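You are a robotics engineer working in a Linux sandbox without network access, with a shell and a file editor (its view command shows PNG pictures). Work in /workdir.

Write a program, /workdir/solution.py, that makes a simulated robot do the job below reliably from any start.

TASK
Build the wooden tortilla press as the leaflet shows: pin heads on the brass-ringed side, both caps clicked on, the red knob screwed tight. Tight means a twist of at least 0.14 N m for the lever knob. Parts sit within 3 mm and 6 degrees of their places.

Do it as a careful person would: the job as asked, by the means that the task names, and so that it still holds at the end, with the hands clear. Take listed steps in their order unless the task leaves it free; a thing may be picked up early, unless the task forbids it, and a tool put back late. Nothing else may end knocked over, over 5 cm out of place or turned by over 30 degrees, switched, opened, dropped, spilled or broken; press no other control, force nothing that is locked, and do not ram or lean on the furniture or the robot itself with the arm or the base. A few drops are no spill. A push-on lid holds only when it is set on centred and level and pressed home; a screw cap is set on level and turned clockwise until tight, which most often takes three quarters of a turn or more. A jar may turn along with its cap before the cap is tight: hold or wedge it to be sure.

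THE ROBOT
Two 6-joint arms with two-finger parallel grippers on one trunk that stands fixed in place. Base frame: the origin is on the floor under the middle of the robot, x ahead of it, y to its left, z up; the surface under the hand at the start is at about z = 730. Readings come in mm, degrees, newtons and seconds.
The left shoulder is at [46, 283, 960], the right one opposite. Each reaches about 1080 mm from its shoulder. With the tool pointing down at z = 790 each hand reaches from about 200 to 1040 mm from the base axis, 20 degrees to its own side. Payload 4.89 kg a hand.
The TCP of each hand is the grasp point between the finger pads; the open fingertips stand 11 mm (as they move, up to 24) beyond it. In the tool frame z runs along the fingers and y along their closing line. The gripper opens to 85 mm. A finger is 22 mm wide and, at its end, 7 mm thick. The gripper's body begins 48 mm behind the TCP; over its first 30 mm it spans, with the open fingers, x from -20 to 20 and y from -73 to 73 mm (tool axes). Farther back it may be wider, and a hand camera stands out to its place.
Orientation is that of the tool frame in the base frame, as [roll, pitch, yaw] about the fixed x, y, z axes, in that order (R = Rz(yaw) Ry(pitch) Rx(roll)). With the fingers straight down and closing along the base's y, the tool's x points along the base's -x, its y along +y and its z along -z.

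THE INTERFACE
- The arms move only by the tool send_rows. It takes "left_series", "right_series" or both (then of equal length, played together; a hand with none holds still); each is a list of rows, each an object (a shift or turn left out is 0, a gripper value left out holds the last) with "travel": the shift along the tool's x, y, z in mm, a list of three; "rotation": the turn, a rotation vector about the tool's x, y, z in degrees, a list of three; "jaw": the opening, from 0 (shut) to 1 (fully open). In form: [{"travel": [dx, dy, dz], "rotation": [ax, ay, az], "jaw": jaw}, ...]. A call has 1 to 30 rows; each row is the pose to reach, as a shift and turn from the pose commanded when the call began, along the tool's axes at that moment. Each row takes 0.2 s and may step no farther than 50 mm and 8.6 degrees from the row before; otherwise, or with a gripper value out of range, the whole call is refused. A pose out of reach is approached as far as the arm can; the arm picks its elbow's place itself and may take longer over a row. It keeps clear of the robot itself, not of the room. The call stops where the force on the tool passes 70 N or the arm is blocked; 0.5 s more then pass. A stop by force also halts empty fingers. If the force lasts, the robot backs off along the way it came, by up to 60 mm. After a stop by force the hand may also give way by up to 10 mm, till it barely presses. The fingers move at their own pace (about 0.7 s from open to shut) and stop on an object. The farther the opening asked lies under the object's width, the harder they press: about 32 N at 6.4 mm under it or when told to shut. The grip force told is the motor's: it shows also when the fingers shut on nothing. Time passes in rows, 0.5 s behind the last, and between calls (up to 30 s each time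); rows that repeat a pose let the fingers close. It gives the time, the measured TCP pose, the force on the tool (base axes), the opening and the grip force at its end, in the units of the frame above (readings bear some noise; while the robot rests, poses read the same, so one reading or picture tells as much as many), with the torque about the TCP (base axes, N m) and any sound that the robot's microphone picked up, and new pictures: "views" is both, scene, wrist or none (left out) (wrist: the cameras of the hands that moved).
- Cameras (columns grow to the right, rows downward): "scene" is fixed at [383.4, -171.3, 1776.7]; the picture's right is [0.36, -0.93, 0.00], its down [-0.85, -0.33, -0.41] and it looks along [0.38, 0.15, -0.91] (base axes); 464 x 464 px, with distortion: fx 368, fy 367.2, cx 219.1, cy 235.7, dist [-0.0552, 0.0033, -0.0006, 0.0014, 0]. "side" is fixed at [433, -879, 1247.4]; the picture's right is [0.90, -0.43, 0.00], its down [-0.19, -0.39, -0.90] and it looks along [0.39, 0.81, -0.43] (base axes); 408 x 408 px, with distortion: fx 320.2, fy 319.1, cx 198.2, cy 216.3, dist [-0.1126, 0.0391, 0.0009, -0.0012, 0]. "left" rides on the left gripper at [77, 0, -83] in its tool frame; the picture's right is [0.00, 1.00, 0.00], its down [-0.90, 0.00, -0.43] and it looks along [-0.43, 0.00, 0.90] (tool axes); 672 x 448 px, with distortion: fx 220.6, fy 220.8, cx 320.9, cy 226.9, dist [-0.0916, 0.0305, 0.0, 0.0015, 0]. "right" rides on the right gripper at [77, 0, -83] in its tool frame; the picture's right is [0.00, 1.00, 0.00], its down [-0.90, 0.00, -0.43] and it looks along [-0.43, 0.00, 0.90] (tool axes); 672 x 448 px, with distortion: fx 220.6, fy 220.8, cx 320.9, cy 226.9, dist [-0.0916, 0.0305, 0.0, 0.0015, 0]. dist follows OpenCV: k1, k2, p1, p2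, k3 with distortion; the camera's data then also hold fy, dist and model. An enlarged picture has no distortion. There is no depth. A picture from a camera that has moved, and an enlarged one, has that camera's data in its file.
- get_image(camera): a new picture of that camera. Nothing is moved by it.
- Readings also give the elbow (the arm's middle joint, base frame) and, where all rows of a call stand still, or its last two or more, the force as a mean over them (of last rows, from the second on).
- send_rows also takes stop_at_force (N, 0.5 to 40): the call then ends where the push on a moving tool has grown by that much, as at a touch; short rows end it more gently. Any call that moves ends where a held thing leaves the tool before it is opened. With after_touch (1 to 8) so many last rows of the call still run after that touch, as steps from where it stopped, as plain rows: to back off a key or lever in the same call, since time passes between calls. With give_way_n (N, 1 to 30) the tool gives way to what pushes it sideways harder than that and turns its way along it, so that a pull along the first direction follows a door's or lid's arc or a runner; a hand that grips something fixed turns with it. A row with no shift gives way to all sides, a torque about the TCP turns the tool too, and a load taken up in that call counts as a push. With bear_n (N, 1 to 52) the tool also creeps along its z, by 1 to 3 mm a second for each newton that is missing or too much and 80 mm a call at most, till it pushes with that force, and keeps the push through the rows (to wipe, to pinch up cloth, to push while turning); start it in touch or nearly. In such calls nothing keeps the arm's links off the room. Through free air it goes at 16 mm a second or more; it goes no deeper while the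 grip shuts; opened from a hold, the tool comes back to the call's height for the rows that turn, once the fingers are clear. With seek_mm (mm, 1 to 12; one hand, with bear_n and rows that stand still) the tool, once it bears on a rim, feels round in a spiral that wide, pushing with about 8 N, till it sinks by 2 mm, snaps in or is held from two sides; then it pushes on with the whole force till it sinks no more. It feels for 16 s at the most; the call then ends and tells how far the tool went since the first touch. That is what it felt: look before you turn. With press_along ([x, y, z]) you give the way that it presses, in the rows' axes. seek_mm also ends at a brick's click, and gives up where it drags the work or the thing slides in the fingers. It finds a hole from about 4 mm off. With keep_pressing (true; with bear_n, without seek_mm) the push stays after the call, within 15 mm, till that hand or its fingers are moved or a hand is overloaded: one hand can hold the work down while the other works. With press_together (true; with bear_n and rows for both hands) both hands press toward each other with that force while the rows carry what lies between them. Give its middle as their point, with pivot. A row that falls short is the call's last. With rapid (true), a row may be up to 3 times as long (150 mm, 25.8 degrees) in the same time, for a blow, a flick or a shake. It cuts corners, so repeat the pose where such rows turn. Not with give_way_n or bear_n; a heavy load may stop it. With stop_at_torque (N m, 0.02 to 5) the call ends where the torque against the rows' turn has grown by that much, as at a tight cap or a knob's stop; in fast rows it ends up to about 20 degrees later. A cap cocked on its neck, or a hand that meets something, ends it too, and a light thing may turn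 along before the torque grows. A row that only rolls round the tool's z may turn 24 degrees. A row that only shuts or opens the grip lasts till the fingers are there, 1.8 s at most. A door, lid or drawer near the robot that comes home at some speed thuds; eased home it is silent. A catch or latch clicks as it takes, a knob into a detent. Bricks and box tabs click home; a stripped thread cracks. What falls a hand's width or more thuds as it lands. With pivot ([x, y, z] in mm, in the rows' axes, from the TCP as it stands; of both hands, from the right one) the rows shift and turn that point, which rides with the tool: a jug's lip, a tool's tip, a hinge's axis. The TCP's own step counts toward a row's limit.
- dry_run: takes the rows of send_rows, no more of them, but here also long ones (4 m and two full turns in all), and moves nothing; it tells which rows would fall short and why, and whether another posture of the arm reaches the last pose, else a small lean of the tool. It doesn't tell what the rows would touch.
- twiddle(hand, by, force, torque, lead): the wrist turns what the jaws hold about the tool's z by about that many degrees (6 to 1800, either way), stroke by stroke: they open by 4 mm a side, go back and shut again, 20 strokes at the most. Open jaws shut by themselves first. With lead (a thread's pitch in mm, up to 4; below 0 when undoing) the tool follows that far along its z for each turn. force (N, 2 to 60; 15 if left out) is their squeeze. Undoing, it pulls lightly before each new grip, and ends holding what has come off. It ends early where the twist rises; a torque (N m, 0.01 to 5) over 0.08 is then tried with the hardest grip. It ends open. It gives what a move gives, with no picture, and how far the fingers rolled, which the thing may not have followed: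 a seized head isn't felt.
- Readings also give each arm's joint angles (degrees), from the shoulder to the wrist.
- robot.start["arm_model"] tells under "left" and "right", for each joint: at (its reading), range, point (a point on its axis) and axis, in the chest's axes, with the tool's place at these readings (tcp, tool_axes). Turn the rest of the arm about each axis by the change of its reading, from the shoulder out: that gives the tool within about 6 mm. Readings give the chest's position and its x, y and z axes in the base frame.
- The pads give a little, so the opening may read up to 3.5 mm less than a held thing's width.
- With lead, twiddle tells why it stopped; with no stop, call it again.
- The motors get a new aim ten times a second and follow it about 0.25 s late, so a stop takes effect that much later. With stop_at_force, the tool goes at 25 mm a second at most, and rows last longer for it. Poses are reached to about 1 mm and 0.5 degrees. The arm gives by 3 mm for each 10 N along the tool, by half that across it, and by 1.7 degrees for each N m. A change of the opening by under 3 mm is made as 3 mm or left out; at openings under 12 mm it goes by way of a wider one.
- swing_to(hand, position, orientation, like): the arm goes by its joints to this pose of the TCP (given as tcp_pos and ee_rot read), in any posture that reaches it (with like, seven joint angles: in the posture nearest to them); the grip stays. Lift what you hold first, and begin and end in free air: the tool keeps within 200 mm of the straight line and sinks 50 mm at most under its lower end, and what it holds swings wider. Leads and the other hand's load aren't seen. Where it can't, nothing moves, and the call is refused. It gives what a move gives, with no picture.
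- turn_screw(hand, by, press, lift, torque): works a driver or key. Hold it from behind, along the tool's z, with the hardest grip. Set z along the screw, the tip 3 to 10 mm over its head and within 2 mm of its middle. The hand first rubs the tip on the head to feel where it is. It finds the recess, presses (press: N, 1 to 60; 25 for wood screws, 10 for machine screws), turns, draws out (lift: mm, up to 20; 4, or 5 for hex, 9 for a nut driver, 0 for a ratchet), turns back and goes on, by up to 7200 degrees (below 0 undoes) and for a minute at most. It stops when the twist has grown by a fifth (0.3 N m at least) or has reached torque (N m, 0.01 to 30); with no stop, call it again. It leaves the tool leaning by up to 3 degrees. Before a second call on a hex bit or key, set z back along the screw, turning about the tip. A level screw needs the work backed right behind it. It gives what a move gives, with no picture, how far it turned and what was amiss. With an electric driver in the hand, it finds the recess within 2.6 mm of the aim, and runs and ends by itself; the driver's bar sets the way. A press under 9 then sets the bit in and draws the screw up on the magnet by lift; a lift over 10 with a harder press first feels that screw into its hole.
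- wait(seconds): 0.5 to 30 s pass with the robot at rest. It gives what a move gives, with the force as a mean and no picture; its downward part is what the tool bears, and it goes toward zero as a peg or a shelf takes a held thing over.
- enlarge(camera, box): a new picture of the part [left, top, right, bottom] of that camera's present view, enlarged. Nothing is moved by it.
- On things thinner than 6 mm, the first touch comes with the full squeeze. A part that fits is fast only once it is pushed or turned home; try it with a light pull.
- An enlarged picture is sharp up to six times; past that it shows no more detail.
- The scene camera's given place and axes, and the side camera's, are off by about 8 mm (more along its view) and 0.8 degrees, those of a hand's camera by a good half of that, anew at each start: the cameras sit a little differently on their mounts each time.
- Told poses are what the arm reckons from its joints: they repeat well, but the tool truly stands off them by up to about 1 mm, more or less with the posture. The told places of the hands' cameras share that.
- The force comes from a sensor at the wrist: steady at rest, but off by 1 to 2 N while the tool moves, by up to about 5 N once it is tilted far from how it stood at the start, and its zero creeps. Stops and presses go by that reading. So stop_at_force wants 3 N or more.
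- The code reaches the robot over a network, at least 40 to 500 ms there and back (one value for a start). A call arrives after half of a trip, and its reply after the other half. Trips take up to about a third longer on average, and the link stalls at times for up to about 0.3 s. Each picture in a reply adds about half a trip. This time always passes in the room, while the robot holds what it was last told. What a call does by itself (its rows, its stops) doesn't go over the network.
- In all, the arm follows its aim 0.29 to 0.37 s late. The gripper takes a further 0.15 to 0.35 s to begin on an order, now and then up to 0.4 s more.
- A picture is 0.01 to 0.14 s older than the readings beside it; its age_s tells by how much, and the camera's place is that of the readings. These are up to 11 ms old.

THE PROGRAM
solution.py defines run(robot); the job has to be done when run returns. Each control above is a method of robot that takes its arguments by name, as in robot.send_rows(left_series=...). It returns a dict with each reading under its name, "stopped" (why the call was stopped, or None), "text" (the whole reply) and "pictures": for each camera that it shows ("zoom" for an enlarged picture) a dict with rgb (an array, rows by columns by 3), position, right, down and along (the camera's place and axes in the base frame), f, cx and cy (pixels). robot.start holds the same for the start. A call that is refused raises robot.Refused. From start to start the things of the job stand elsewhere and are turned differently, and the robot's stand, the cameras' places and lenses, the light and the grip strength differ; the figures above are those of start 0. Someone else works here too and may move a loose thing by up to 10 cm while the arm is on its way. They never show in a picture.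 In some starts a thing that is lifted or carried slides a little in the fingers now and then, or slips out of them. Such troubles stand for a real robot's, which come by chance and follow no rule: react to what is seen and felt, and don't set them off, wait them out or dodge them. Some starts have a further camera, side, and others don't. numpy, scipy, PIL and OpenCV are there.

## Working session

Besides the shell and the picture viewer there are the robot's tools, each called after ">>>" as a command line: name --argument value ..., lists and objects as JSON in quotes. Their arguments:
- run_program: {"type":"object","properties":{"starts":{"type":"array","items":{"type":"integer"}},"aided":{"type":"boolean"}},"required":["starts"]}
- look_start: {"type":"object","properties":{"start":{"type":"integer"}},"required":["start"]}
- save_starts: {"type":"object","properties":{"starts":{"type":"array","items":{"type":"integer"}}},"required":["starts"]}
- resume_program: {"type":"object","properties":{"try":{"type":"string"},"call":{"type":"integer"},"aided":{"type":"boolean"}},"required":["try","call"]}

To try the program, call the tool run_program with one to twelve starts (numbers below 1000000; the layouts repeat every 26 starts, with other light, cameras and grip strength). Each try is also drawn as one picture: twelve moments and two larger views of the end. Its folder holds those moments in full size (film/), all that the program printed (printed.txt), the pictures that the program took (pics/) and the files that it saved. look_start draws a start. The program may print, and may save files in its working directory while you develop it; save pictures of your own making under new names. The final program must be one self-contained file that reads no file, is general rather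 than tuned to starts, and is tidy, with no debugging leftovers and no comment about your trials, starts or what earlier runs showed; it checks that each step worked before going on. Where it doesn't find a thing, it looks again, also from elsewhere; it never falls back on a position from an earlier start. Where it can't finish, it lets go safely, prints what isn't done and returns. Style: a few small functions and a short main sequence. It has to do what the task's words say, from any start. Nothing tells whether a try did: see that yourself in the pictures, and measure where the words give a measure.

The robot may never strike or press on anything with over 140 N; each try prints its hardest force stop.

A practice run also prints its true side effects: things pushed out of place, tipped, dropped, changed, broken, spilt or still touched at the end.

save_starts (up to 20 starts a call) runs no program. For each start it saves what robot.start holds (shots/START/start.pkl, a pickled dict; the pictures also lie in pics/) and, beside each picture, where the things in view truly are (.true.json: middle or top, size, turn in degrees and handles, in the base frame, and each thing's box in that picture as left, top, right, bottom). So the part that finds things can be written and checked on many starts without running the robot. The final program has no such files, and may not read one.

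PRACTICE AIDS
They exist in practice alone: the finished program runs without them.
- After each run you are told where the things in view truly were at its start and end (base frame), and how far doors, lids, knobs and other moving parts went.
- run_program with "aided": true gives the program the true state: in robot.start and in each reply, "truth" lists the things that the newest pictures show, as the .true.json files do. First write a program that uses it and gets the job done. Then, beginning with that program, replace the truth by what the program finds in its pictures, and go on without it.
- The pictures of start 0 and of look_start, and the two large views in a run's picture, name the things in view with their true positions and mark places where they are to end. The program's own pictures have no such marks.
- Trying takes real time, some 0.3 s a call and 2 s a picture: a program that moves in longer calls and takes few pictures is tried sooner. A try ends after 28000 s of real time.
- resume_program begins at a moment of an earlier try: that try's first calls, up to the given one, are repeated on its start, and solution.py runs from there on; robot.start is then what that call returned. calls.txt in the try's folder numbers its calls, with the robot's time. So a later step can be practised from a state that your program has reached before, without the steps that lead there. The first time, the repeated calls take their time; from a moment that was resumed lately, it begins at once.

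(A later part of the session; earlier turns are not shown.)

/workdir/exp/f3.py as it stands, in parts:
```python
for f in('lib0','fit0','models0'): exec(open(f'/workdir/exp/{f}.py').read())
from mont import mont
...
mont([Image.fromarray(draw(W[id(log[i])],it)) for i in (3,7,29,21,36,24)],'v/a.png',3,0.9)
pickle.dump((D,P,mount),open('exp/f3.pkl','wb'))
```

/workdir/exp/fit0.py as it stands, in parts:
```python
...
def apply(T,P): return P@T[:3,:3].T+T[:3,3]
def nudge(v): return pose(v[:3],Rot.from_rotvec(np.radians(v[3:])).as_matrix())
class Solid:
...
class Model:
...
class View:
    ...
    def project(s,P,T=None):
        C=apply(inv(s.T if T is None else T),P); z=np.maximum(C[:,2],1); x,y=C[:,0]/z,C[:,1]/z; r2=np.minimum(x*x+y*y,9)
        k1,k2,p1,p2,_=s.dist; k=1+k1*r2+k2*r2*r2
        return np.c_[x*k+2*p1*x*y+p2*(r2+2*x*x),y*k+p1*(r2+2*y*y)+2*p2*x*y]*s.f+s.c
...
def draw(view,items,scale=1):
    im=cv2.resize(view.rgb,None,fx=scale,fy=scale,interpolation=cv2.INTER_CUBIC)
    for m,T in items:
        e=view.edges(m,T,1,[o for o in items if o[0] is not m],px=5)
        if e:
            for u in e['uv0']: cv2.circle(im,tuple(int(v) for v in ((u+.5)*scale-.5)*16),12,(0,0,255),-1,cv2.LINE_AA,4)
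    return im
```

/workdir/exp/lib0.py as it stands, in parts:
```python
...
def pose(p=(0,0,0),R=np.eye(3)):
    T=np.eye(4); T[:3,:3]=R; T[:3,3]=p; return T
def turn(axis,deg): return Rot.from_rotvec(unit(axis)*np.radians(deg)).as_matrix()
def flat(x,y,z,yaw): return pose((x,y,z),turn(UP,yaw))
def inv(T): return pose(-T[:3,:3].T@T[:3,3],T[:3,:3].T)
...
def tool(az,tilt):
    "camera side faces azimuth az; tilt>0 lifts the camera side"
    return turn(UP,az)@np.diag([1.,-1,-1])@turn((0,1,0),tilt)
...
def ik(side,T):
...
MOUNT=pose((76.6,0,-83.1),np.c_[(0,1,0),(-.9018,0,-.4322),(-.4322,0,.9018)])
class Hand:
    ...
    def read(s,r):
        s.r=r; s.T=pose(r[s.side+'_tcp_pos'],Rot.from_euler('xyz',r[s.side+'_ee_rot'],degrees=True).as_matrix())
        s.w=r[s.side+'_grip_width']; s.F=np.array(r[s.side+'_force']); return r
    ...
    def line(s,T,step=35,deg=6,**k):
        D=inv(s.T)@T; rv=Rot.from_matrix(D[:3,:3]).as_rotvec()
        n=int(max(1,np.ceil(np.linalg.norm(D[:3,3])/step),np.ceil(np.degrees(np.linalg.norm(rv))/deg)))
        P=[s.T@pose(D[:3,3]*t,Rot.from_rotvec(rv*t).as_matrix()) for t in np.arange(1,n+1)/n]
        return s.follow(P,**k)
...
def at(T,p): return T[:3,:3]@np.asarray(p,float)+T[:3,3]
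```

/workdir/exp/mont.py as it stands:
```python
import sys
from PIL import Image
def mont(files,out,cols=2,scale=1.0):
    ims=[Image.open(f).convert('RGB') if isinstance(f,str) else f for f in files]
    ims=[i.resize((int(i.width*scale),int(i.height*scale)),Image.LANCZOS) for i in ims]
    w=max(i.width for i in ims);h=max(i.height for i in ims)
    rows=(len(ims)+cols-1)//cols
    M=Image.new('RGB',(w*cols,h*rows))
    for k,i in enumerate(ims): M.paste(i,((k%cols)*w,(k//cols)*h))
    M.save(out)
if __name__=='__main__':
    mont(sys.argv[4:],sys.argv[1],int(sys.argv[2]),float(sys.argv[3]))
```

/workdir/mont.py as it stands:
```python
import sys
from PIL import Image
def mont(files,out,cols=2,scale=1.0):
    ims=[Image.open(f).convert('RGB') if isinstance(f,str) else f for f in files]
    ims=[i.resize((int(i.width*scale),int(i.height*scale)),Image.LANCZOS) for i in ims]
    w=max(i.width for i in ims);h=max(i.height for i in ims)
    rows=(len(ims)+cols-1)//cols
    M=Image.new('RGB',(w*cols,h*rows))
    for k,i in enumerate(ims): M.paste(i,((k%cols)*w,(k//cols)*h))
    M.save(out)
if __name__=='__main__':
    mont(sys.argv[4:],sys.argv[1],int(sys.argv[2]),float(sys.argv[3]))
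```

View /workdir/v/a.png

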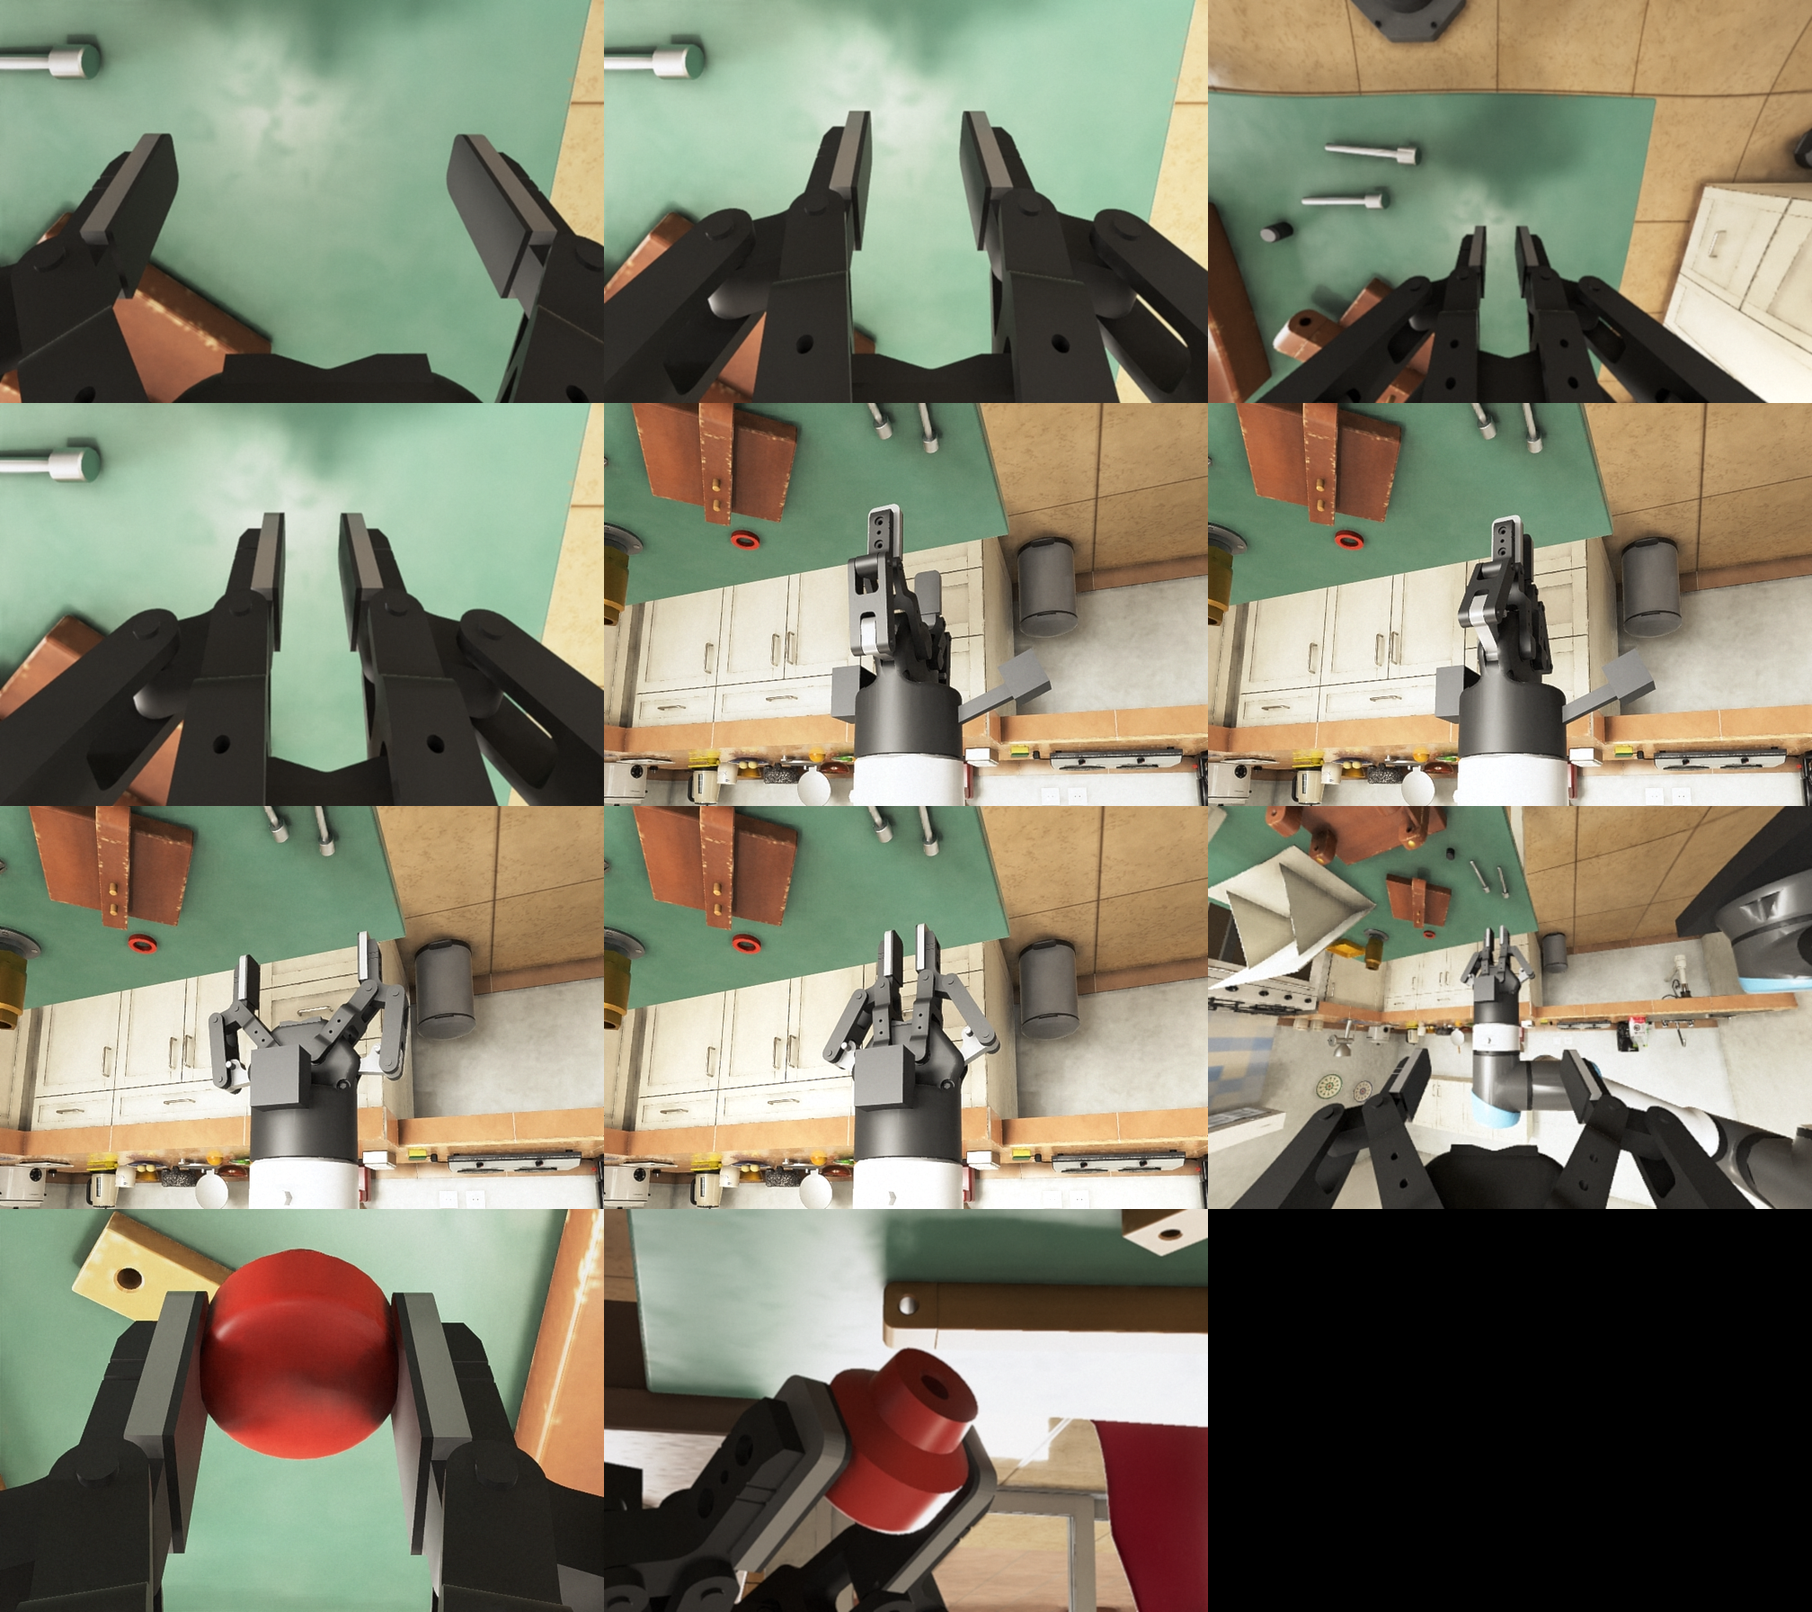

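```bash
cd /workdir; cat > exp/g1.py <<'EOF'
for f in('lib0','fit0','models0'): exec(open(f'/workdir/exp/{f}.py').read())
from mont import mont
from PIL import Image
log=pickle.load(open('runs/004_start0/log.pkl','rb')); V=[View(l) for l in log]
mount=pickle.load(open('exp/f3.pkl','rb'))[2]
for v in V: v.T=v.told@nudge(mount[v.p['side']])
def grid(v,T,plane):
    # rectify onto the tool's xz or yz plane, 3 px per mm
    a,z=np.meshgrid(np.arange(-120,120,1/3),np.arange(-260,40,1/3))
    P=np.c_[a.ravel(),0*a.ravel(),z.ravel()] if plane=='x' else np.c_[0*a.ravel(),a.ravel(),z.ravel()]
    uv=v.project(apply(T,P)).reshape(*a.shape,2).astype(np.float32)
    im=cv2.remap(v.rgb,uv[...,0],uv[...,1],cv2.INTER_CUBIC); im=(255*(im/255)**.7).astype(np.uint8)
    for k in range(-120,120,20): cv2.line(im,((k+120)*3,0),((k+120)*3,900),(255,0,0),1); cv2.putText(im,str(k),((k+120)*3,12),0,.4,(0,0,255))
    for k in range(-260,40,20): cv2.line(im,(0,(k+260)*3),(720,(k+260)*3),(255,0,0),1); cv2.putText(im,str(k),(0,(k+260)*3),0,.4,(0,0,255))
    print((inv(T)@v.T)[:3,3])
    return Image.fromarray(im)
mont([grid(V[11],log[11]['To'],'x'),grid(V[15],log[15]['To'],'y'),grid(V[17],log[17]['To'],'y')],'v/a.png',3,.85)
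EOF
python3 exp/g1.py
```

```text
[ 109.54 -302.22 -180.21]
[-303.18 -110.7  -179.72]
[-303.08 -110.7  -179.72]
```

View /workdir/v/a.png

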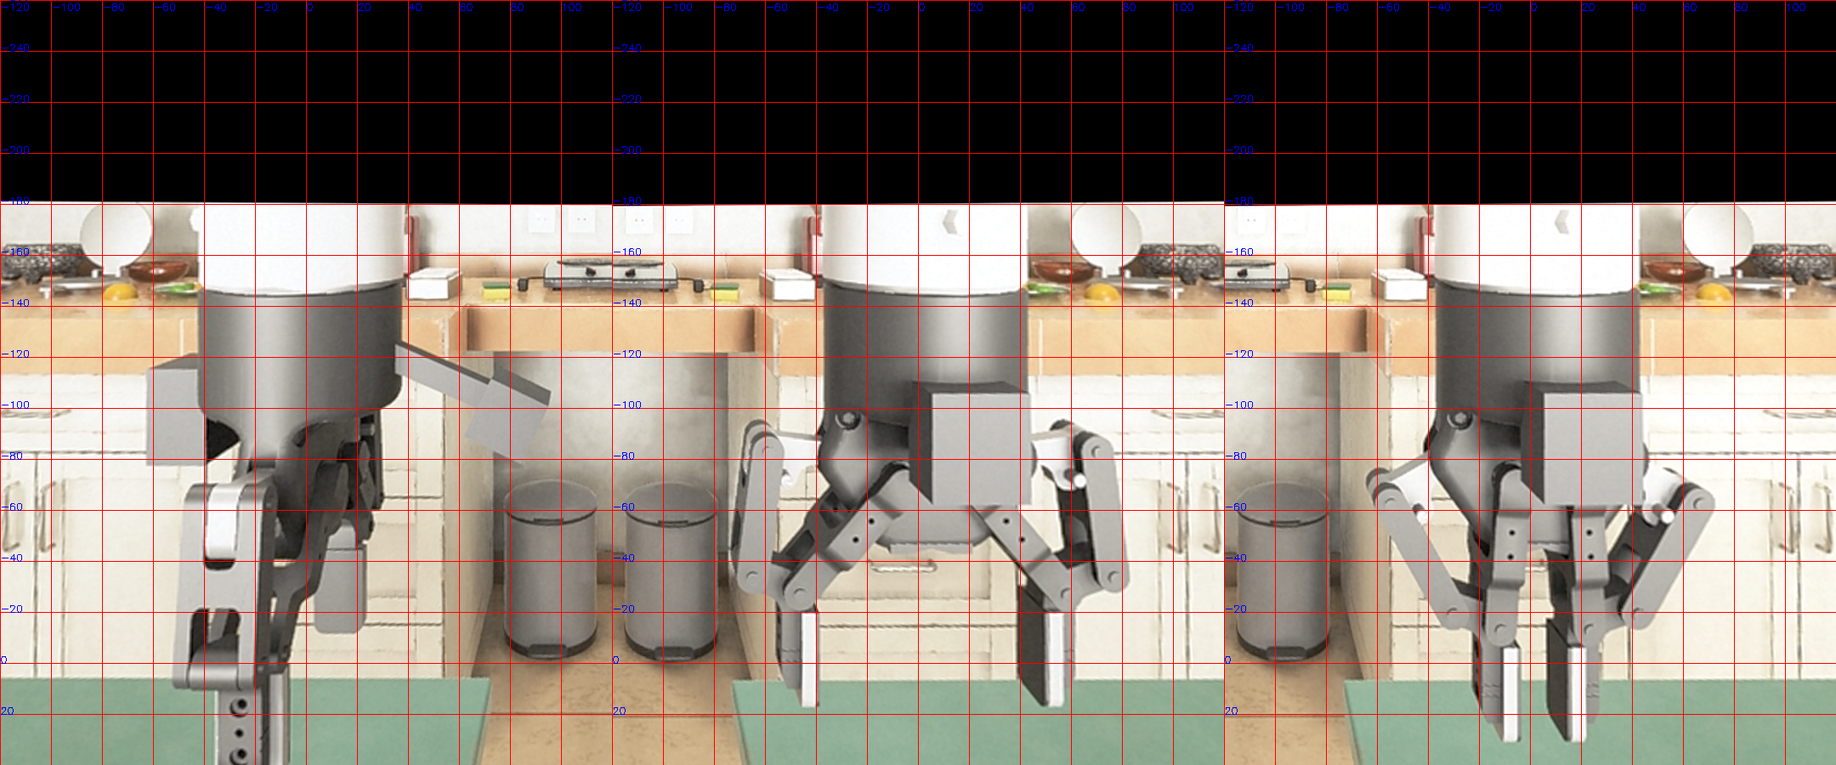

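```bash
cd /workdir; cat > exp/g2.py <<'EOF'
for f in('lib0','fit0','models0'): exec(open(f'/workdir/exp/{f}.py').read())
from mont import mont
from PIL import Image
log=pickle.load(open('runs/004_start0/log.pkl','rb')); V=[View(l) for l in log]
mount=pickle.load(open('exp/f3.pkl','rb'))[2]
for v in V: print(v.p['side'],(inv(v.p['T'])@v.told)[:3,3],(inv(v.p['T'])@v.told)[:3,2]*100)
def tip(w): return np.sqrt(57.15**2-(w/2-4.9)**2)-32.4
def pads(w):
    t=tip(w); r=4.5; S=[]
    a=np.radians(np.linspace(0,90,5)); O=[(s*(11-r+r*np.cos(b)),t-r+r*np.sin(b)) for s in(-1,1) for b in a]+[(-11,t-37.5),(11,t-37.5)]
    for s in(-1,1): S.append(Solid([(x,s*(w/2+y),z) for x,z in O for y in(0,7.5)]))
    return Model(S)
ims=[]
for i in (1,5,9,24):
    v=V[i]; v.T=MOUNT@nudge(mount[v.p['side']])
    im=draw(v,[(pads(v.p['w']),np.eye(4))],2); im=(255*(im/255)**.6).astype(np.uint8)
    ims.append(Image.fromarray(im[150:750]))
mont(ims,'v/a.png',1,.8)
EOF
python3 exp/g2.py | uniq
```

```text
left [ 76.61   0.58 -83.36] [-43.18  -0.15  90.2 ]
left [ 76.61   0.58 -83.36] [-43.17  -0.15  90.2 ]
left [ 76.61   0.58 -83.36] [-43.18  -0.15  90.2 ]
left [ 76.61   0.58 -83.36] [-43.17  -0.15  90.2 ]
left [ 76.61   0.58 -83.36] [-43.18  -0.15  90.2 ]
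left [ 76.61   0.58 -83.36] [-43.17  -0.15  90.2 ]
left [ 76.61   0.58 -83.36] [-43.18  -0.15  90.2 ]
right [ 76.63  -0.67 -82.94] [-42.94  -0.08  90.31]
right [ 76.87  -0.86 -82.95] [-43.1   -0.08  90.23]
right [ 76.82  -0.83 -82.87] [-43.1   -0.08  90.23]
right [ 77.17  -0.96 -83.06] [-43.04  -0.24  90.26]
right [ 77.21  -0.76 -83.17] [-42.97  -0.09  90.3 ]
right [ 76.87  -0.9  -83.22] [-43.03  -0.16  90.27]
right [ 76.87  -0.9  -83.22] [-43.04  -0.15  90.27]
left [ 76.77   0.14 -83.13] [-43.22   0.07  90.18]
left [ 76.56   0.42 -83.13] [-43.2   -0.22  90.19]
right [ 76.1   -0.15 -83.8 ] [-43.15  -0.16  90.21]
left [ 76.81   0.43 -83.38] [-43.1   -0.14  90.24]
```

View /workdir/v/a.png

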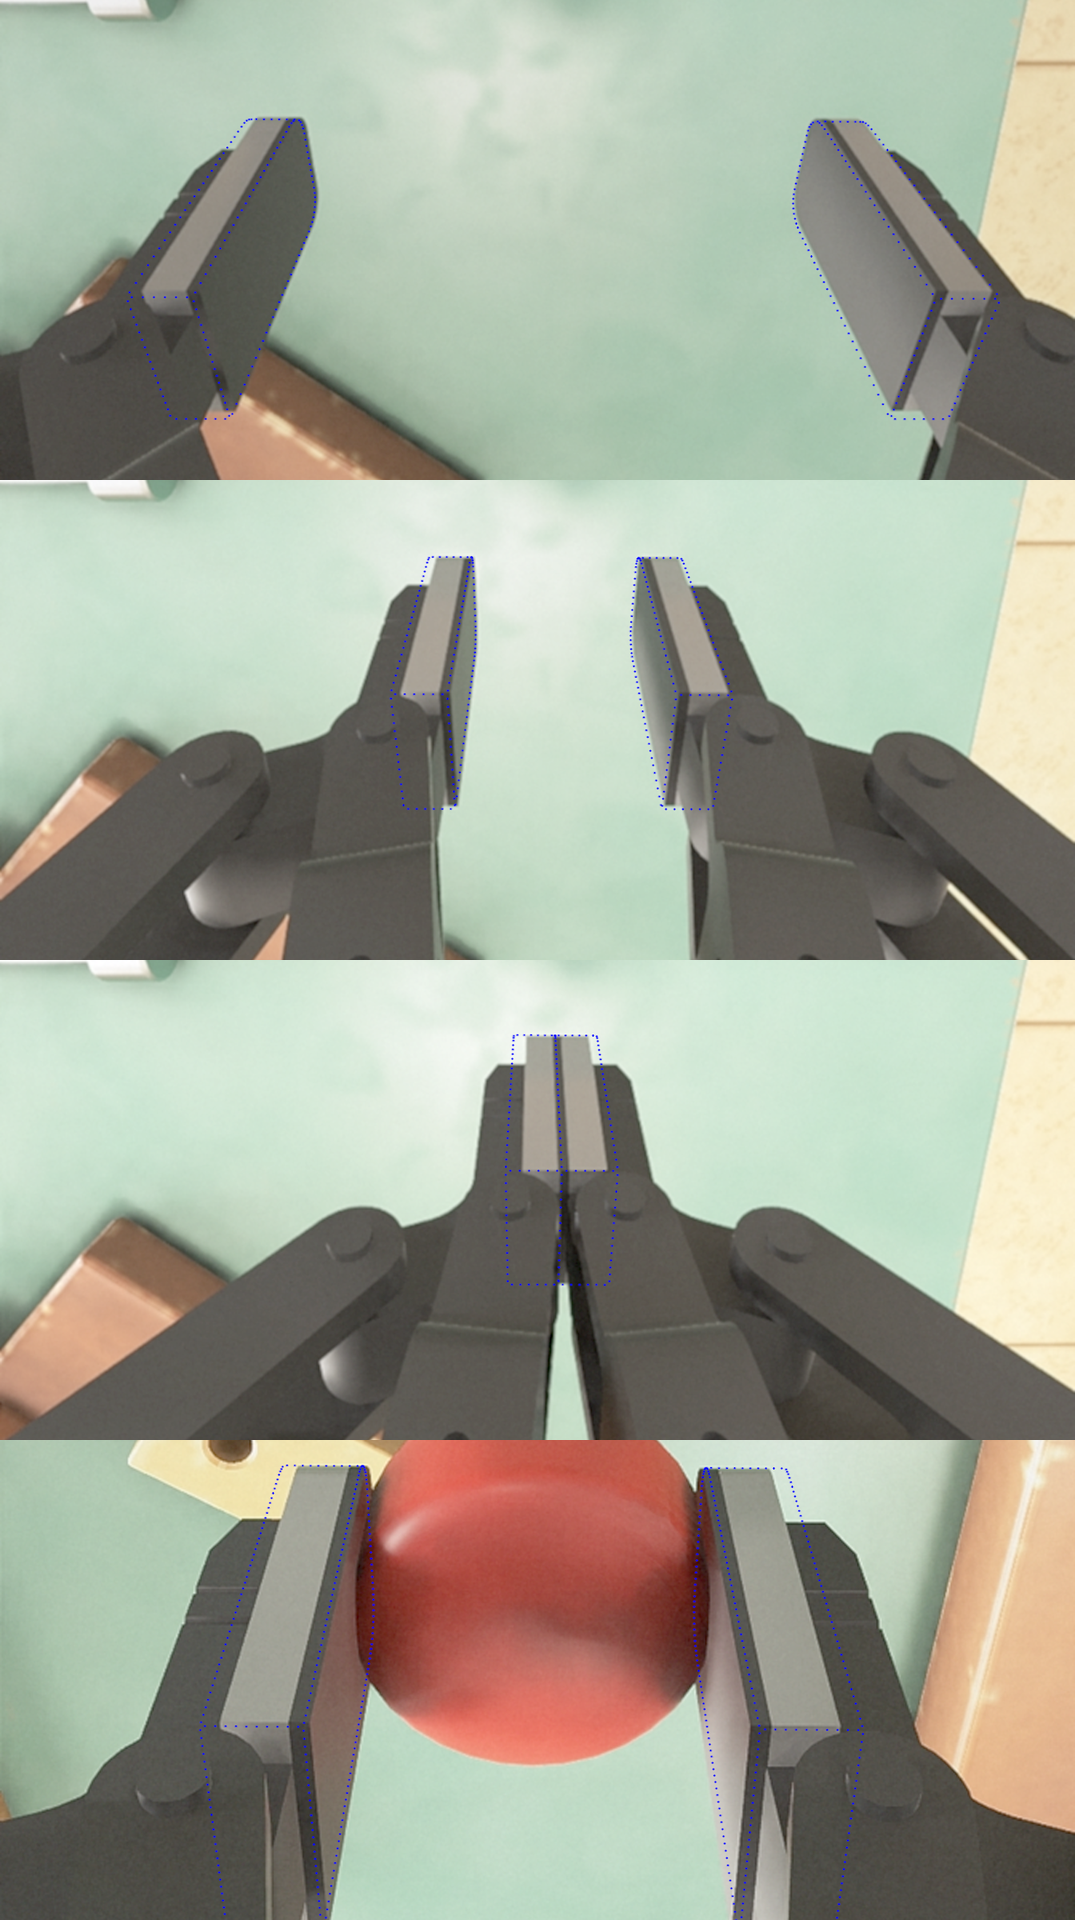

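```bash
cd /workdir; head -c 900 runs/003_start0/calls.txt; python3 - <<'EOF'
exec(open('/workdir/exp/lib0.py').read()); exec(open('/workdir/exp/fit0.py').read())
log=pickle.load(open('runs/003_start0/log.pkl','rb'))
for l in log:
    if l['f']<230:
        D=inv(l['T'])@View(l).told@inv(MOUNT); print(l['side'],D[:3,3],Rot.from_matrix(D[:3,:3]).as_rotvec(degrees=True))
print()
for i in range(13):
    s=pickle.load(open(f'shots/{i}/start.pkl','rb'))
    for side in('left','right'):
        T=pose(s[side+'_tcp_pos'],Rot.from_euler('xyz',s[side+'_ee_rot'],degrees=True).as_matrix())
        D=inv(T)@View(s['pictures'][side]).told@inv(MOUNT); print(side,D[:3,3],Rot.from_matrix(D[:3,:3]).as_rotvec(degrees=True),s['pictures'][side]['cx'],end='  |  ')
    print()
EOF
```

```text
1 5.5 s send_rows
2 6.8 s send_rows
3 7.8 s send_rows
4 7.9 s get_image
5 8.1 s enlarge
6 8.3 s enlarge
7 8.5 s enlarge
8 14.1 s send_rows
9 15.0 s send_rows
10 15.9 s send_rows
11 16.1 s get_image
12 16.2 s enlarge
13 16.4 s enlarge
14 16.6 s enlarge
15 21.0 s send_rows
16 21.9 s send_rows
17 22.0 s get_image
18 22.1 s enlarge
19 22.3 s enlarge
20 23.3 s send_rows
21 28.8 s send_rows
22 31.3 s send_rows
23 32.2 s send_rows
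24 32.4 s get_image
25 32.5 s enlarge
26 32.7 s enlarge
27 33.7 s send_rows
28 39.0 s send_rows
29 39.9 s send_rows
30 40.0 s get_image
31 40.2 s enlarge
32 40.3 s enlarge
33 41.3 s send_rows
34 45.6 s send_rows
35 46.7 s send_rows
36 46.8 s get_image
37 47.0 s enlarge
38 47.2 s enlarge
39 48.3 s send_rows
40 53.9 s send_rows
41 54.8 s send_rows
42 55.9 s send_rows
43 56.0 s get_image
44 56.2 s enlarge
45 56.4 s enlarge
46 57.5 s send_rows
47 63.1 s send_rows
48 64.6 left [ 0.61  0.31 -0.16] [-0.03  0.09  0.11]
left [ 0.15  0.32 -0.15] [-0.03 -0.    0.1 ]
left [0.56 0.65 0.45] [0.04 0.02 0.02]
left [-0.15  0.04  0.04] [0.04 0.01 0.02]
left [-0.1  -0.25  0.59] [ 0.07  0.12 -0.01]
left [-0.44  0.02  0.35] [ 0.06 -0.03  0.14]
left [-0.08  0.03  0.17] [0.12 0.04 0.07]
left [0.38 0.11 0.68] [-0.12  0.11  0.09]
right [ 0.68 -0.93 -0.1 ] [0.16 0.19 0.03]
right [ 0.04 -0.94 -0.21] [ 0.13  0.06 -0.01]
right [ 0.5  -0.97 -0.08] [ 0.11  0.25 -0.  ]
right [-0.1  -0.47 -0.28] [ 0.06 -0.    0.03]
right [ 0.09 -1.1   0.68] [ 0.24  0.15 -0.01]
right [-0.42  0.41 -0.05] [-0.06  0.02  0.03]

left [-0.    0.05  0.  ] [ 0.04 -0.    0.08] 320.9  |  right [-0.47 -0.39 -0.37] [0.1  0.02 0.03] 320.9  |  
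left [ 0.84 -0.04  0.33] [ 0.01  0.09 -0.13] 320.9  |  right [ 1.12  0.28 -0.19] [ 0.01  0.18 -0.08] 320.9  |  
left [0.3  0.31 0.23] [ 0.09  0.05 -0.05] 320.9  |  right [ 0.06 -0.15 -0.34] [ 0.09  0.14 -0.02] 320.9  |  
left [ 0.02 -0.41  0.11] [ 0.02  0.08 -0.06] 320.9  |  right [ 0.43 -0.66 -0.08] [-0.    0.09 -0.03] 320.9  |  
left [ 0.5  -0.31 -0.11] [-0.05  0.07  0.03] 320.9  |  right [ 2.36 -0.26  0.26] [-0.06  0.04  0.04] 320.9  |  
left [0.99 0.31 0.57] [-0.1   0.17  0.05] 320.9  |  right [0.18 0.73 0.17] [-0.04  0.23 -0.01] 320.9  |  
left [0.87 0.32 0.07] [ 0.01  0.05 -0.1 ] 320.9  |  right [ 0.64  0.6  -0.07] [-0.02  0.09 -0.05] 320.9  |  
left [0.13 0.27 0.01] [ 0.02  0.16 -0.07] 320.9  |  right [-0.32 -0.41  0.27] [-0.03  0.13 -0.03] 320.9  |  
left [0.87 0.32 0.45] [-0.05  0.18 -0.04] 320.9  |  right [0.29 0.9  0.08] [-0.04  0.13 -0.07] 320.9  |  
left [0.35 0.45 0.04] [ 0.03  0.1  -0.07] 320.9  |  right [-0.19  0.57 -0.1 ] [ 0.04  0.07 -0.09] 320.9  |  
left [0.63 0.2  0.11] [-0.03  0.16  0.05] 320.9  |  right [ 0.55  0.73 -0.06] [-0.06  0.11  0.01] 320.9  |  
left [ 0.14 -0.23  0.04] [0.01 0.1  0.09] 320.9  |  right [ 0.24 -0.62 -0.17] [-0.02  0.09  0.04] 320.9  |  
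left [ 0.07  0.64 -0.14] [ 0.01  0.12 -0.18] 320.9  |  right [ 0.05  0.21 -0.05] [ 0.07  0.13 -0.2 ] 320.9  |  
```

```bash
cd /workdir; cat > exp/o1.py <<'EOF'
for f in('lib0','fit0'): exec(open(f'/workdir/exp/{f}.py').read())
from mont import mont
from PIL import Image
ims=[]
X,Y=np.meshgrid(np.arange(1300,500,-2.5),np.arange(600,-750,-2.5),indexing='ij'); P=np.c_[X.ravel(),Y.ravel(),np.full(X.size,730)]
for i in range(1,13):
    s=pickle.load(open(f'shots/{i}/start.pkl','rb')); o=[]
    for side in('left','right'):
        v=View(s['pictures'][side]); uv=v.project(P).reshape(*X.shape,2).astype(np.float32)
        o.append(cv2.remap(v.rgb,uv[...,0],uv[...,1],cv2.INTER_LINEAR))
    m=(s['left_tcp_pos'][1]+s['right_tcp_pos'][1])/2
    im=np.ascontiguousarray(np.where((Y>m)[...,None],o[0],o[1]))
    for x in range(600,1300,200): cv2.line(im,(0,int((1300-x)/2.5)),(20,int((1300-x)/2.5)),(0,0,255),2); cv2.putText(im,str(x),(22,int((1300-x)/2.5)),0,.4,(0,0,255))
    for y in range(-600,600,200): cv2.putText(im,'|'+str(y),(int((600-y)/2.5),315),0,.4,(0,0,255))
    ims.append(Image.fromarray(im))
mont(ims,'v/a.png',3,1)
EOF
python3 exp/o1.py
```

```text
(no output)
```

View /workdir/v/a.png

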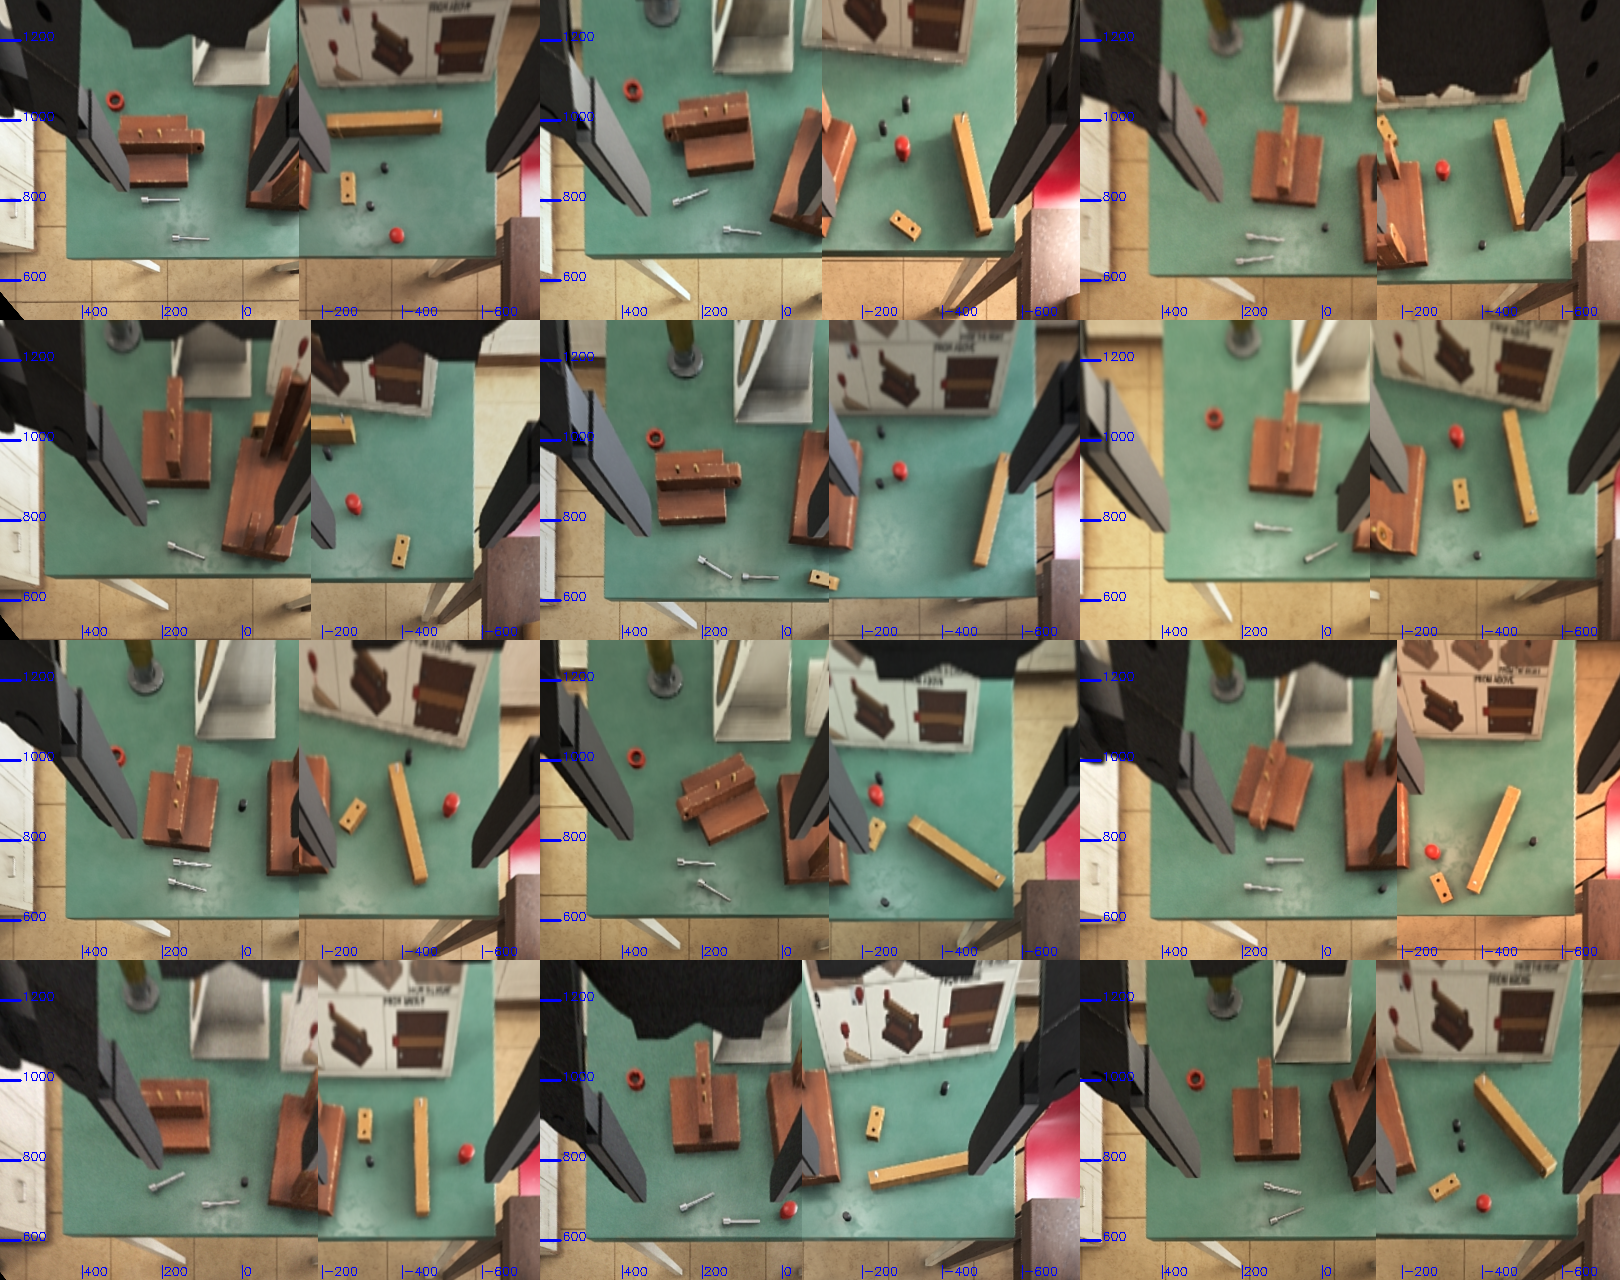

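```bash
cd /workdir; cat > exp/r1.py <<'EOF'
for f in('lib0','fit0'): exec(open(f'/workdir/exp/{f}.py').read())
def marg(side,T):
    q=ik(side,T)
    if q is None or abs(q[5])>170 or not 20<q[4]<160: return -99
    return 817*(1-np.cos(np.radians(q[2]/2)))
def axial(side,p,d,tilts,rolls,span):
    best=(-99,)
    for t in tilts:
        for r in rolls:
            R=turn(d,r)@tool(np.degrees(np.arctan2(-d[1],-d[0])),-t)
            m=min(marg(side,pose(p-d*s-R[:,2]*12,R)) for s in span)
            best=max(best,(m,t,r))
    return best
for rolls in ([0],[-20,0,20]):
  print('rolls',rolls)
  for yaw in (-105,-90,-75):
    print('yaw',yaw)
    for x in (730,760,790,820):
        o=[]
        for y in (40,0,-40,-80,-120):
            B=flat(x,y,730,yaw); d=B[:3,0]
            a=min(axial('left',at(B,(-40,yy,zz)),d,(25,35),rolls,(0,90)) for yy,zz in((105,63),(-105,103)))
            b=min(axial('right',at(B,(40,yy,zz)),-d,(45,),rolls,(0,30)) for yy,zz in((105,63),(-105,103)))
            a2=min(axial('left',at(B,(-40,yy,zz)),d,(45,),rolls,(0,30)) for yy,zz in((105,63),(-105,103)))
            k=max(min(marg(s,pose(at(B,(0,137,z)),tool(180,0))) for z in(145,185)) for s in('left','right'))
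            o.append('%3d %3d %3d %3d'%(a[0],a2[0],b[0],k))
        print(x,' | '.join(o))
EOF
python3 exp/r1.py
```

```text
rolls [0]
yaw -105
730  72  72 174 -99 |  62  64 187  12 |  50  53 197  29 |  35  40 206  43 |  19  25 211  56
760  42  42 145 -99 |  32  34 157 -99 |  22  24 167   2 |   7  12 175  16 | -99 -99 181  29
790  12  12 116 -99 |   3   5 128 -99 | -99 -99 137 -99 | -99 -99 145 -99 | -99 -99 150   0
820 -99 -99  87 -99 | -99 -99  98 -99 | -99 -99 107 -99 | -99 -99 115 -99 | -99 -99 120 -99
yaw -90
730 128 137 116  10 | 117 127 127 -99 | 104 116 137  10 |  90 102 144  26 |  73  86 149  41
760  98 107  86 -99 |  88  98  98 -99 |  76  86 107 -99 |  61  73 114 -99 |  45  58 118  13
790  69  77  57 -99 |  59  68  68 -99 |  47  57  77 -99 |  33  45  84 -99 |  18  30  88 -99
820  39  47  28 -99 |  29  39  39 -99 |  18  28  47 -99 |   5  16  53 -99 | -99   2  58 -99
yaw -75
730 183 197  53  29 | 171 187  64  12 | 158 174  72 -99 | 143 160  77  16 | 126 143  81  32
760 153 167  24   2 | 142 157  34 -99 | 129 145  42 -99 | 115 131  47 -99 |  98 115  51   5
790 123 137 -99 -99 | 113 128   5 -99 | 100 116  12 -99 |  86 103  17 -99 |  70  87  21 -99
820  93 107 -99 -99 |  83  98 -99 -99 |  72  87 -99 -99 |  58  74 -99 -99 |  43  59 -99 -99
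rolls [-20, 0, 20]
yaw -105
730 151 137 210 -99 | 136 126 225  12 | 120 113 238  29 | 102  98 249  43 |  84  80 257  56
760 122 107 181 -99 | 108  97 196 -99 |  92  84 208   2 |  75  69 218  16 |  57  53 227  29
790  92  77 153 -99 |  79  68 167 -99 |  64  55 178 -99 |  47  41 188 -99 |  29  25 196   0
820  63  47 124 -99 |  51  38 137 -99 |  36  26 149 -99 |  20  13 158 -99 |   2 -99 166 -99
yaw -90
730 191 190 163  10 | 178 177 177 -99 | 163 163 190  10 | 146 147 200  26 | 127 129 207  41
760 162 160 135 -99 | 149 148 148 -99 | 134 135 160 -99 | 118 119 169 -99 | 100 102 177  13
790 132 130 106 -99 | 120 119 119 -99 | 106 106 130 -99 |  90  91 139 -99 |  73  74 146 -99
820 103 100  77 -99 |  91  90  90 -99 |  77  77 100 -99 |  62  62 109 -99 |  45  46 116 -99
yaw -75
730 234 238 113  29 | 220 225 126  12 | 204 210 137 -99 | 186 193 144  16 | 167 175 148  32
760 204 208  84   2 | 191 196  97 -99 | 176 181 107 -99 | 159 165 114 -99 | 140 147 118   5
790 175 178  55 -99 | 162 167  68 -99 | 147 153  77 -99 | 131 137  83 -99 | 113 120  88 -99
820 145 149  26 -99 | 133 137  38 -99 | 119 124  47 -99 | 103 109  53 -99 |  86  92  57 -99
```

>>> save_starts --starts '[26,27,28,29,30,31,32,33,34,35,36,37,38,52,53,54,55,56,57,58]'

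```text
shots/26: start.pkl, pics/000_scene.true.json, pics/000_right.true.json, pics/000_left.true.json, pics/000_side.true.json
shots/27: start.pkl, pics/000_scene.true.json, pics/000_right.true.json, pics/000_left.true.json, pics/000_side.true.json
shots/28: start.pkl, pics/000_scene.true.json, pics/000_right.true.json, pics/000_left.true.json, pics/000_side.true.json
shots/29: start.pkl, pics/000_scene.true.json, pics/000_right.true.json, pics/000_left.true.json, pics/000_side.true.json
shots/30: start.pkl, pics/000_scene.true.json, pics/000_right.true.json, pics/000_left.true.json, pics/000_side.true.json
shots/31: start.pkl, pics/000_scene.true.json, pics/000_right.true.json, pics/000_left.true.json, pics/000_side.true.json
shots/32: start.pkl, pics/000_scene.true.json, pics/000_right.true.json, pics/000_left.true.json, pics/000_side.true.json
shots/33: start.pkl, pics/000_scene.true.json, pics/000_right.true.json, pics/000_left.true.json, pics/000_side.true.json
shots/34: start.pkl, pics/000_scene.true.json, pics/000_right.true.json, pics/000_left.true.json, pics/000_side.true.json
shots/35: start.pkl, pics/000_scene.true.json, pics/000_right.true.json, pics/000_left.true.json, pics/000_side.true.json
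shots/36: start.pkl, pics/000_scene.true.json, pics/000_right.true.json, pics/000_left.true.json, pics/000_side.true.json
shots/37: start.pkl, pics/000_scene.true.json, pics/000_right.true.json, pics/000_left.true.json, pics/000_side.true.json
shots/38: start.pkl, pics/000_scene.true.json, pics/000_right.true.json, pics/000_left.true.json, pics/000_side.true.json
shots/52: start.pkl, pics/000_scene.true.json, pics/000_right.true.json, pics/000_left.true.json, pics/000_side.true.json
shots/53: start.pkl, pics/000_scene.true.json, pics/000_right.true.json, pics/000_left.true.json, pics/000_side.true.json
shots/54: start.pkl, pics/000_scene.true.json, pics/000_right.true.json, pics/000_left.true.json, pics/000_side.true.json
shots/55: start.pkl, pics/000_scene.true.json, pics/000_right.true.json, pics/000_left.true.json, pics/000_side.true.json
shots/56: start.pkl, pics/000_scene.true.json, pics/000_right.true.json, pics/000_left.true.json, pics/000_side.true.json
shots/57: start.pkl, pics/000_scene.true.json, pics/000_right.true.json, pics/000_left.true.json, pics/000_side.true.json
shots/58: start.pkl, pics/000_scene.true.json, pics/000_right.true.json, pics/000_left.true.json, pics/000_side.true.json
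```

```bash
cd /workdir; cat > exp/c1.py <<'EOF'
for f in('lib0','fit0'): exec(open(f'/workdir/exp/{f}.py').read())
import glob,json
from mont import mont
from PIL import Image
import matplotlib; matplotlib.use('Agg')
EOF
python3 exp/c1.py; cat > exp/c1.py <<'EOF'
for f in('lib0','fit0'): exec(open(f'/workdir/exp/{f}.py').read())
import glob,json
from mont import mont
from PIL import Image
ims=[]
for i in list(range(26,39))+list(range(52,59)):
    s=pickle.load(open(f'shots/{i}/start.pkl','rb'))
    print(i,list(s['pictures']),s['pictures']['left']['f'],s['pictures']['left']['cx'],s['pictures']['left']['rgb'].shape,[ (t['name'][-4:],t['centre'],t['yaw']) for t in json.load(open(f'shots/{i}/pics/000_scene.true.json'))['things']][:2])
    ims.append(Image.fromarray(s['pictures']['left' if i%2 else 'right']['rgb'][130:400,100:560]))
mont(ims,'v/a.png',4,.9)
EOF
python3 exp/c1.py
```

```text
26 ['scene', 'right', 'left', 'side'] 220.6 320.9 (448, 672, 3) [('base', [831.0, -42.0, 790.0], -94.0), (' lid', [900.0, 192.0, 759.0], 139.0)]
27 ['scene', 'right', 'left', 'side'] 220.6 320.9 (448, 672, 3) [('base', [904.0, -103.0, 790.0], -95.0), (' lid', [916.0, 192.0, 759.0], -180.0)]
28 ['scene', 'right', 'left', 'side'] 220.6 320.9 (448, 672, 3) [('base', [833.0, -83.0, 790.0], 72.0), (' lid', [931.0, 176.0, 759.0], 7.0)]
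29 ['scene', 'right', 'left', 'side'] 220.6 320.9 (448, 672, 3) [('base', [766.0, -176.0, 790.0], -86.0), (' lid', [882.0, 83.0, 759.0], -96.0)]
30 ['scene', 'right', 'left', 'side'] 220.6 320.9 (448, 672, 3) [('base', [826.0, -52.0, 790.0], 79.0), (' lid', [971.0, 153.0, 759.0], -92.0)]
31 ['scene', 'right', 'left', 'side'] 220.6 320.9 (448, 672, 3) [('base', [863.0, -110.0, 790.0], -96.0), (' lid', [873.0, 201.0, 759.0], -177.0)]
32 ['scene', 'right', 'left', 'side'] 220.6 320.9 (448, 672, 3) [('base', [841.0, -168.0, 790.0], 85.0), (' lid', [965.0, 88.0, 759.0], -96.0)]
33 ['scene', 'right', 'left', 'side'] 220.6 320.9 (448, 672, 3) [('base', [835.0, -135.0, 790.0], -91.0), (' lid', [876.0, 149.0, 759.0], -98.0)]
34 ['scene', 'right', 'left', 'side'] 220.6 320.9 (448, 672, 3) [('base', [814.0, -79.0, 790.0], -85.0), (' lid', [879.0, 158.0, 759.0], 25.0)]
35 ['scene', 'right', 'left', 'side'] 220.6 320.9 (448, 672, 3) [('base', [850.0, -132.0, 790.0], -88.0), (' lid', [906.0, 129.0, 759.0], 73.0)]
36 ['scene', 'right', 'left', 'side'] 220.6 320.9 (448, 672, 3) [('base', [796.0, -166.0, 790.0], -98.0), (' lid', [889.0, 171.0, 759.0], 1.0)]
37 ['scene', 'right', 'left', 'side'] 220.6 320.9 (448, 672, 3) [('base', [863.0, -56.0, 790.0], -83.0), (' lid', [923.0, 189.0, 759.0], -87.0)]
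38 ['scene', 'right', 'left', 'side'] 220.6 320.9 (448, 672, 3) [('base', [862.0, -127.0, 790.0], 105.0), (' lid', [899.0, 135.0, 759.0], -89.0)]
52 ['scene', 'right', 'left', 'side'] 220.6 320.9 (448, 672, 3) [('base', [831.0, -42.0, 790.0], -94.0), (' lid', [900.0, 192.0, 759.0], 139.0)]
53 ['scene', 'right', 'left', 'side'] 220.6 320.9 (448, 672, 3) [('base', [904.0, -103.0, 790.0], -95.0), (' lid', [916.0, 192.0, 759.0], -180.0)]
54 ['scene', 'right', 'left', 'side'] 220.6 320.9 (448, 672, 3) [('base', [833.0, -83.0, 790.0], 72.0), (' lid', [931.0, 176.0, 759.0], 7.0)]
55 ['scene', 'right', 'left', 'side'] 220.6 320.9 (448, 672, 3) [('base', [766.0, -176.0, 790.0], -86.0), (' lid', [882.0, 83.0, 759.0], -96.0)]
56 ['scene', 'right', 'left', 'side'] 220.6 320.9 (448, 672, 3) [('base', [826.0, -52.0, 790.0], 79.0), (' lid', [971.0, 153.0, 759.0], -92.0)]
57 ['scene', 'right', 'left', 'side'] 220.6 320.9 (448, 672, 3) [('base', [863.0, -110.0, 790.0], -96.0), (' lid', [873.0, 201.0, 759.0], -177.0)]
58 ['scene', 'right', 'left', 'side'] 220.6 320.9 (448, 672, 3) [('base', [841.0, -168.0, 790.0], 85.0), (' lid', [965.0, 88.0, 759.0], -96.0)]Traceback (most recent call last):
  File "/workdir/exp/c1.py", line 5, in <module>
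    import matplotlib; matplotlib.use('Agg')
    ^^^^^^^^^^^^^^^^^
ModuleNotFoundError: No module named 'matplotlib'
```

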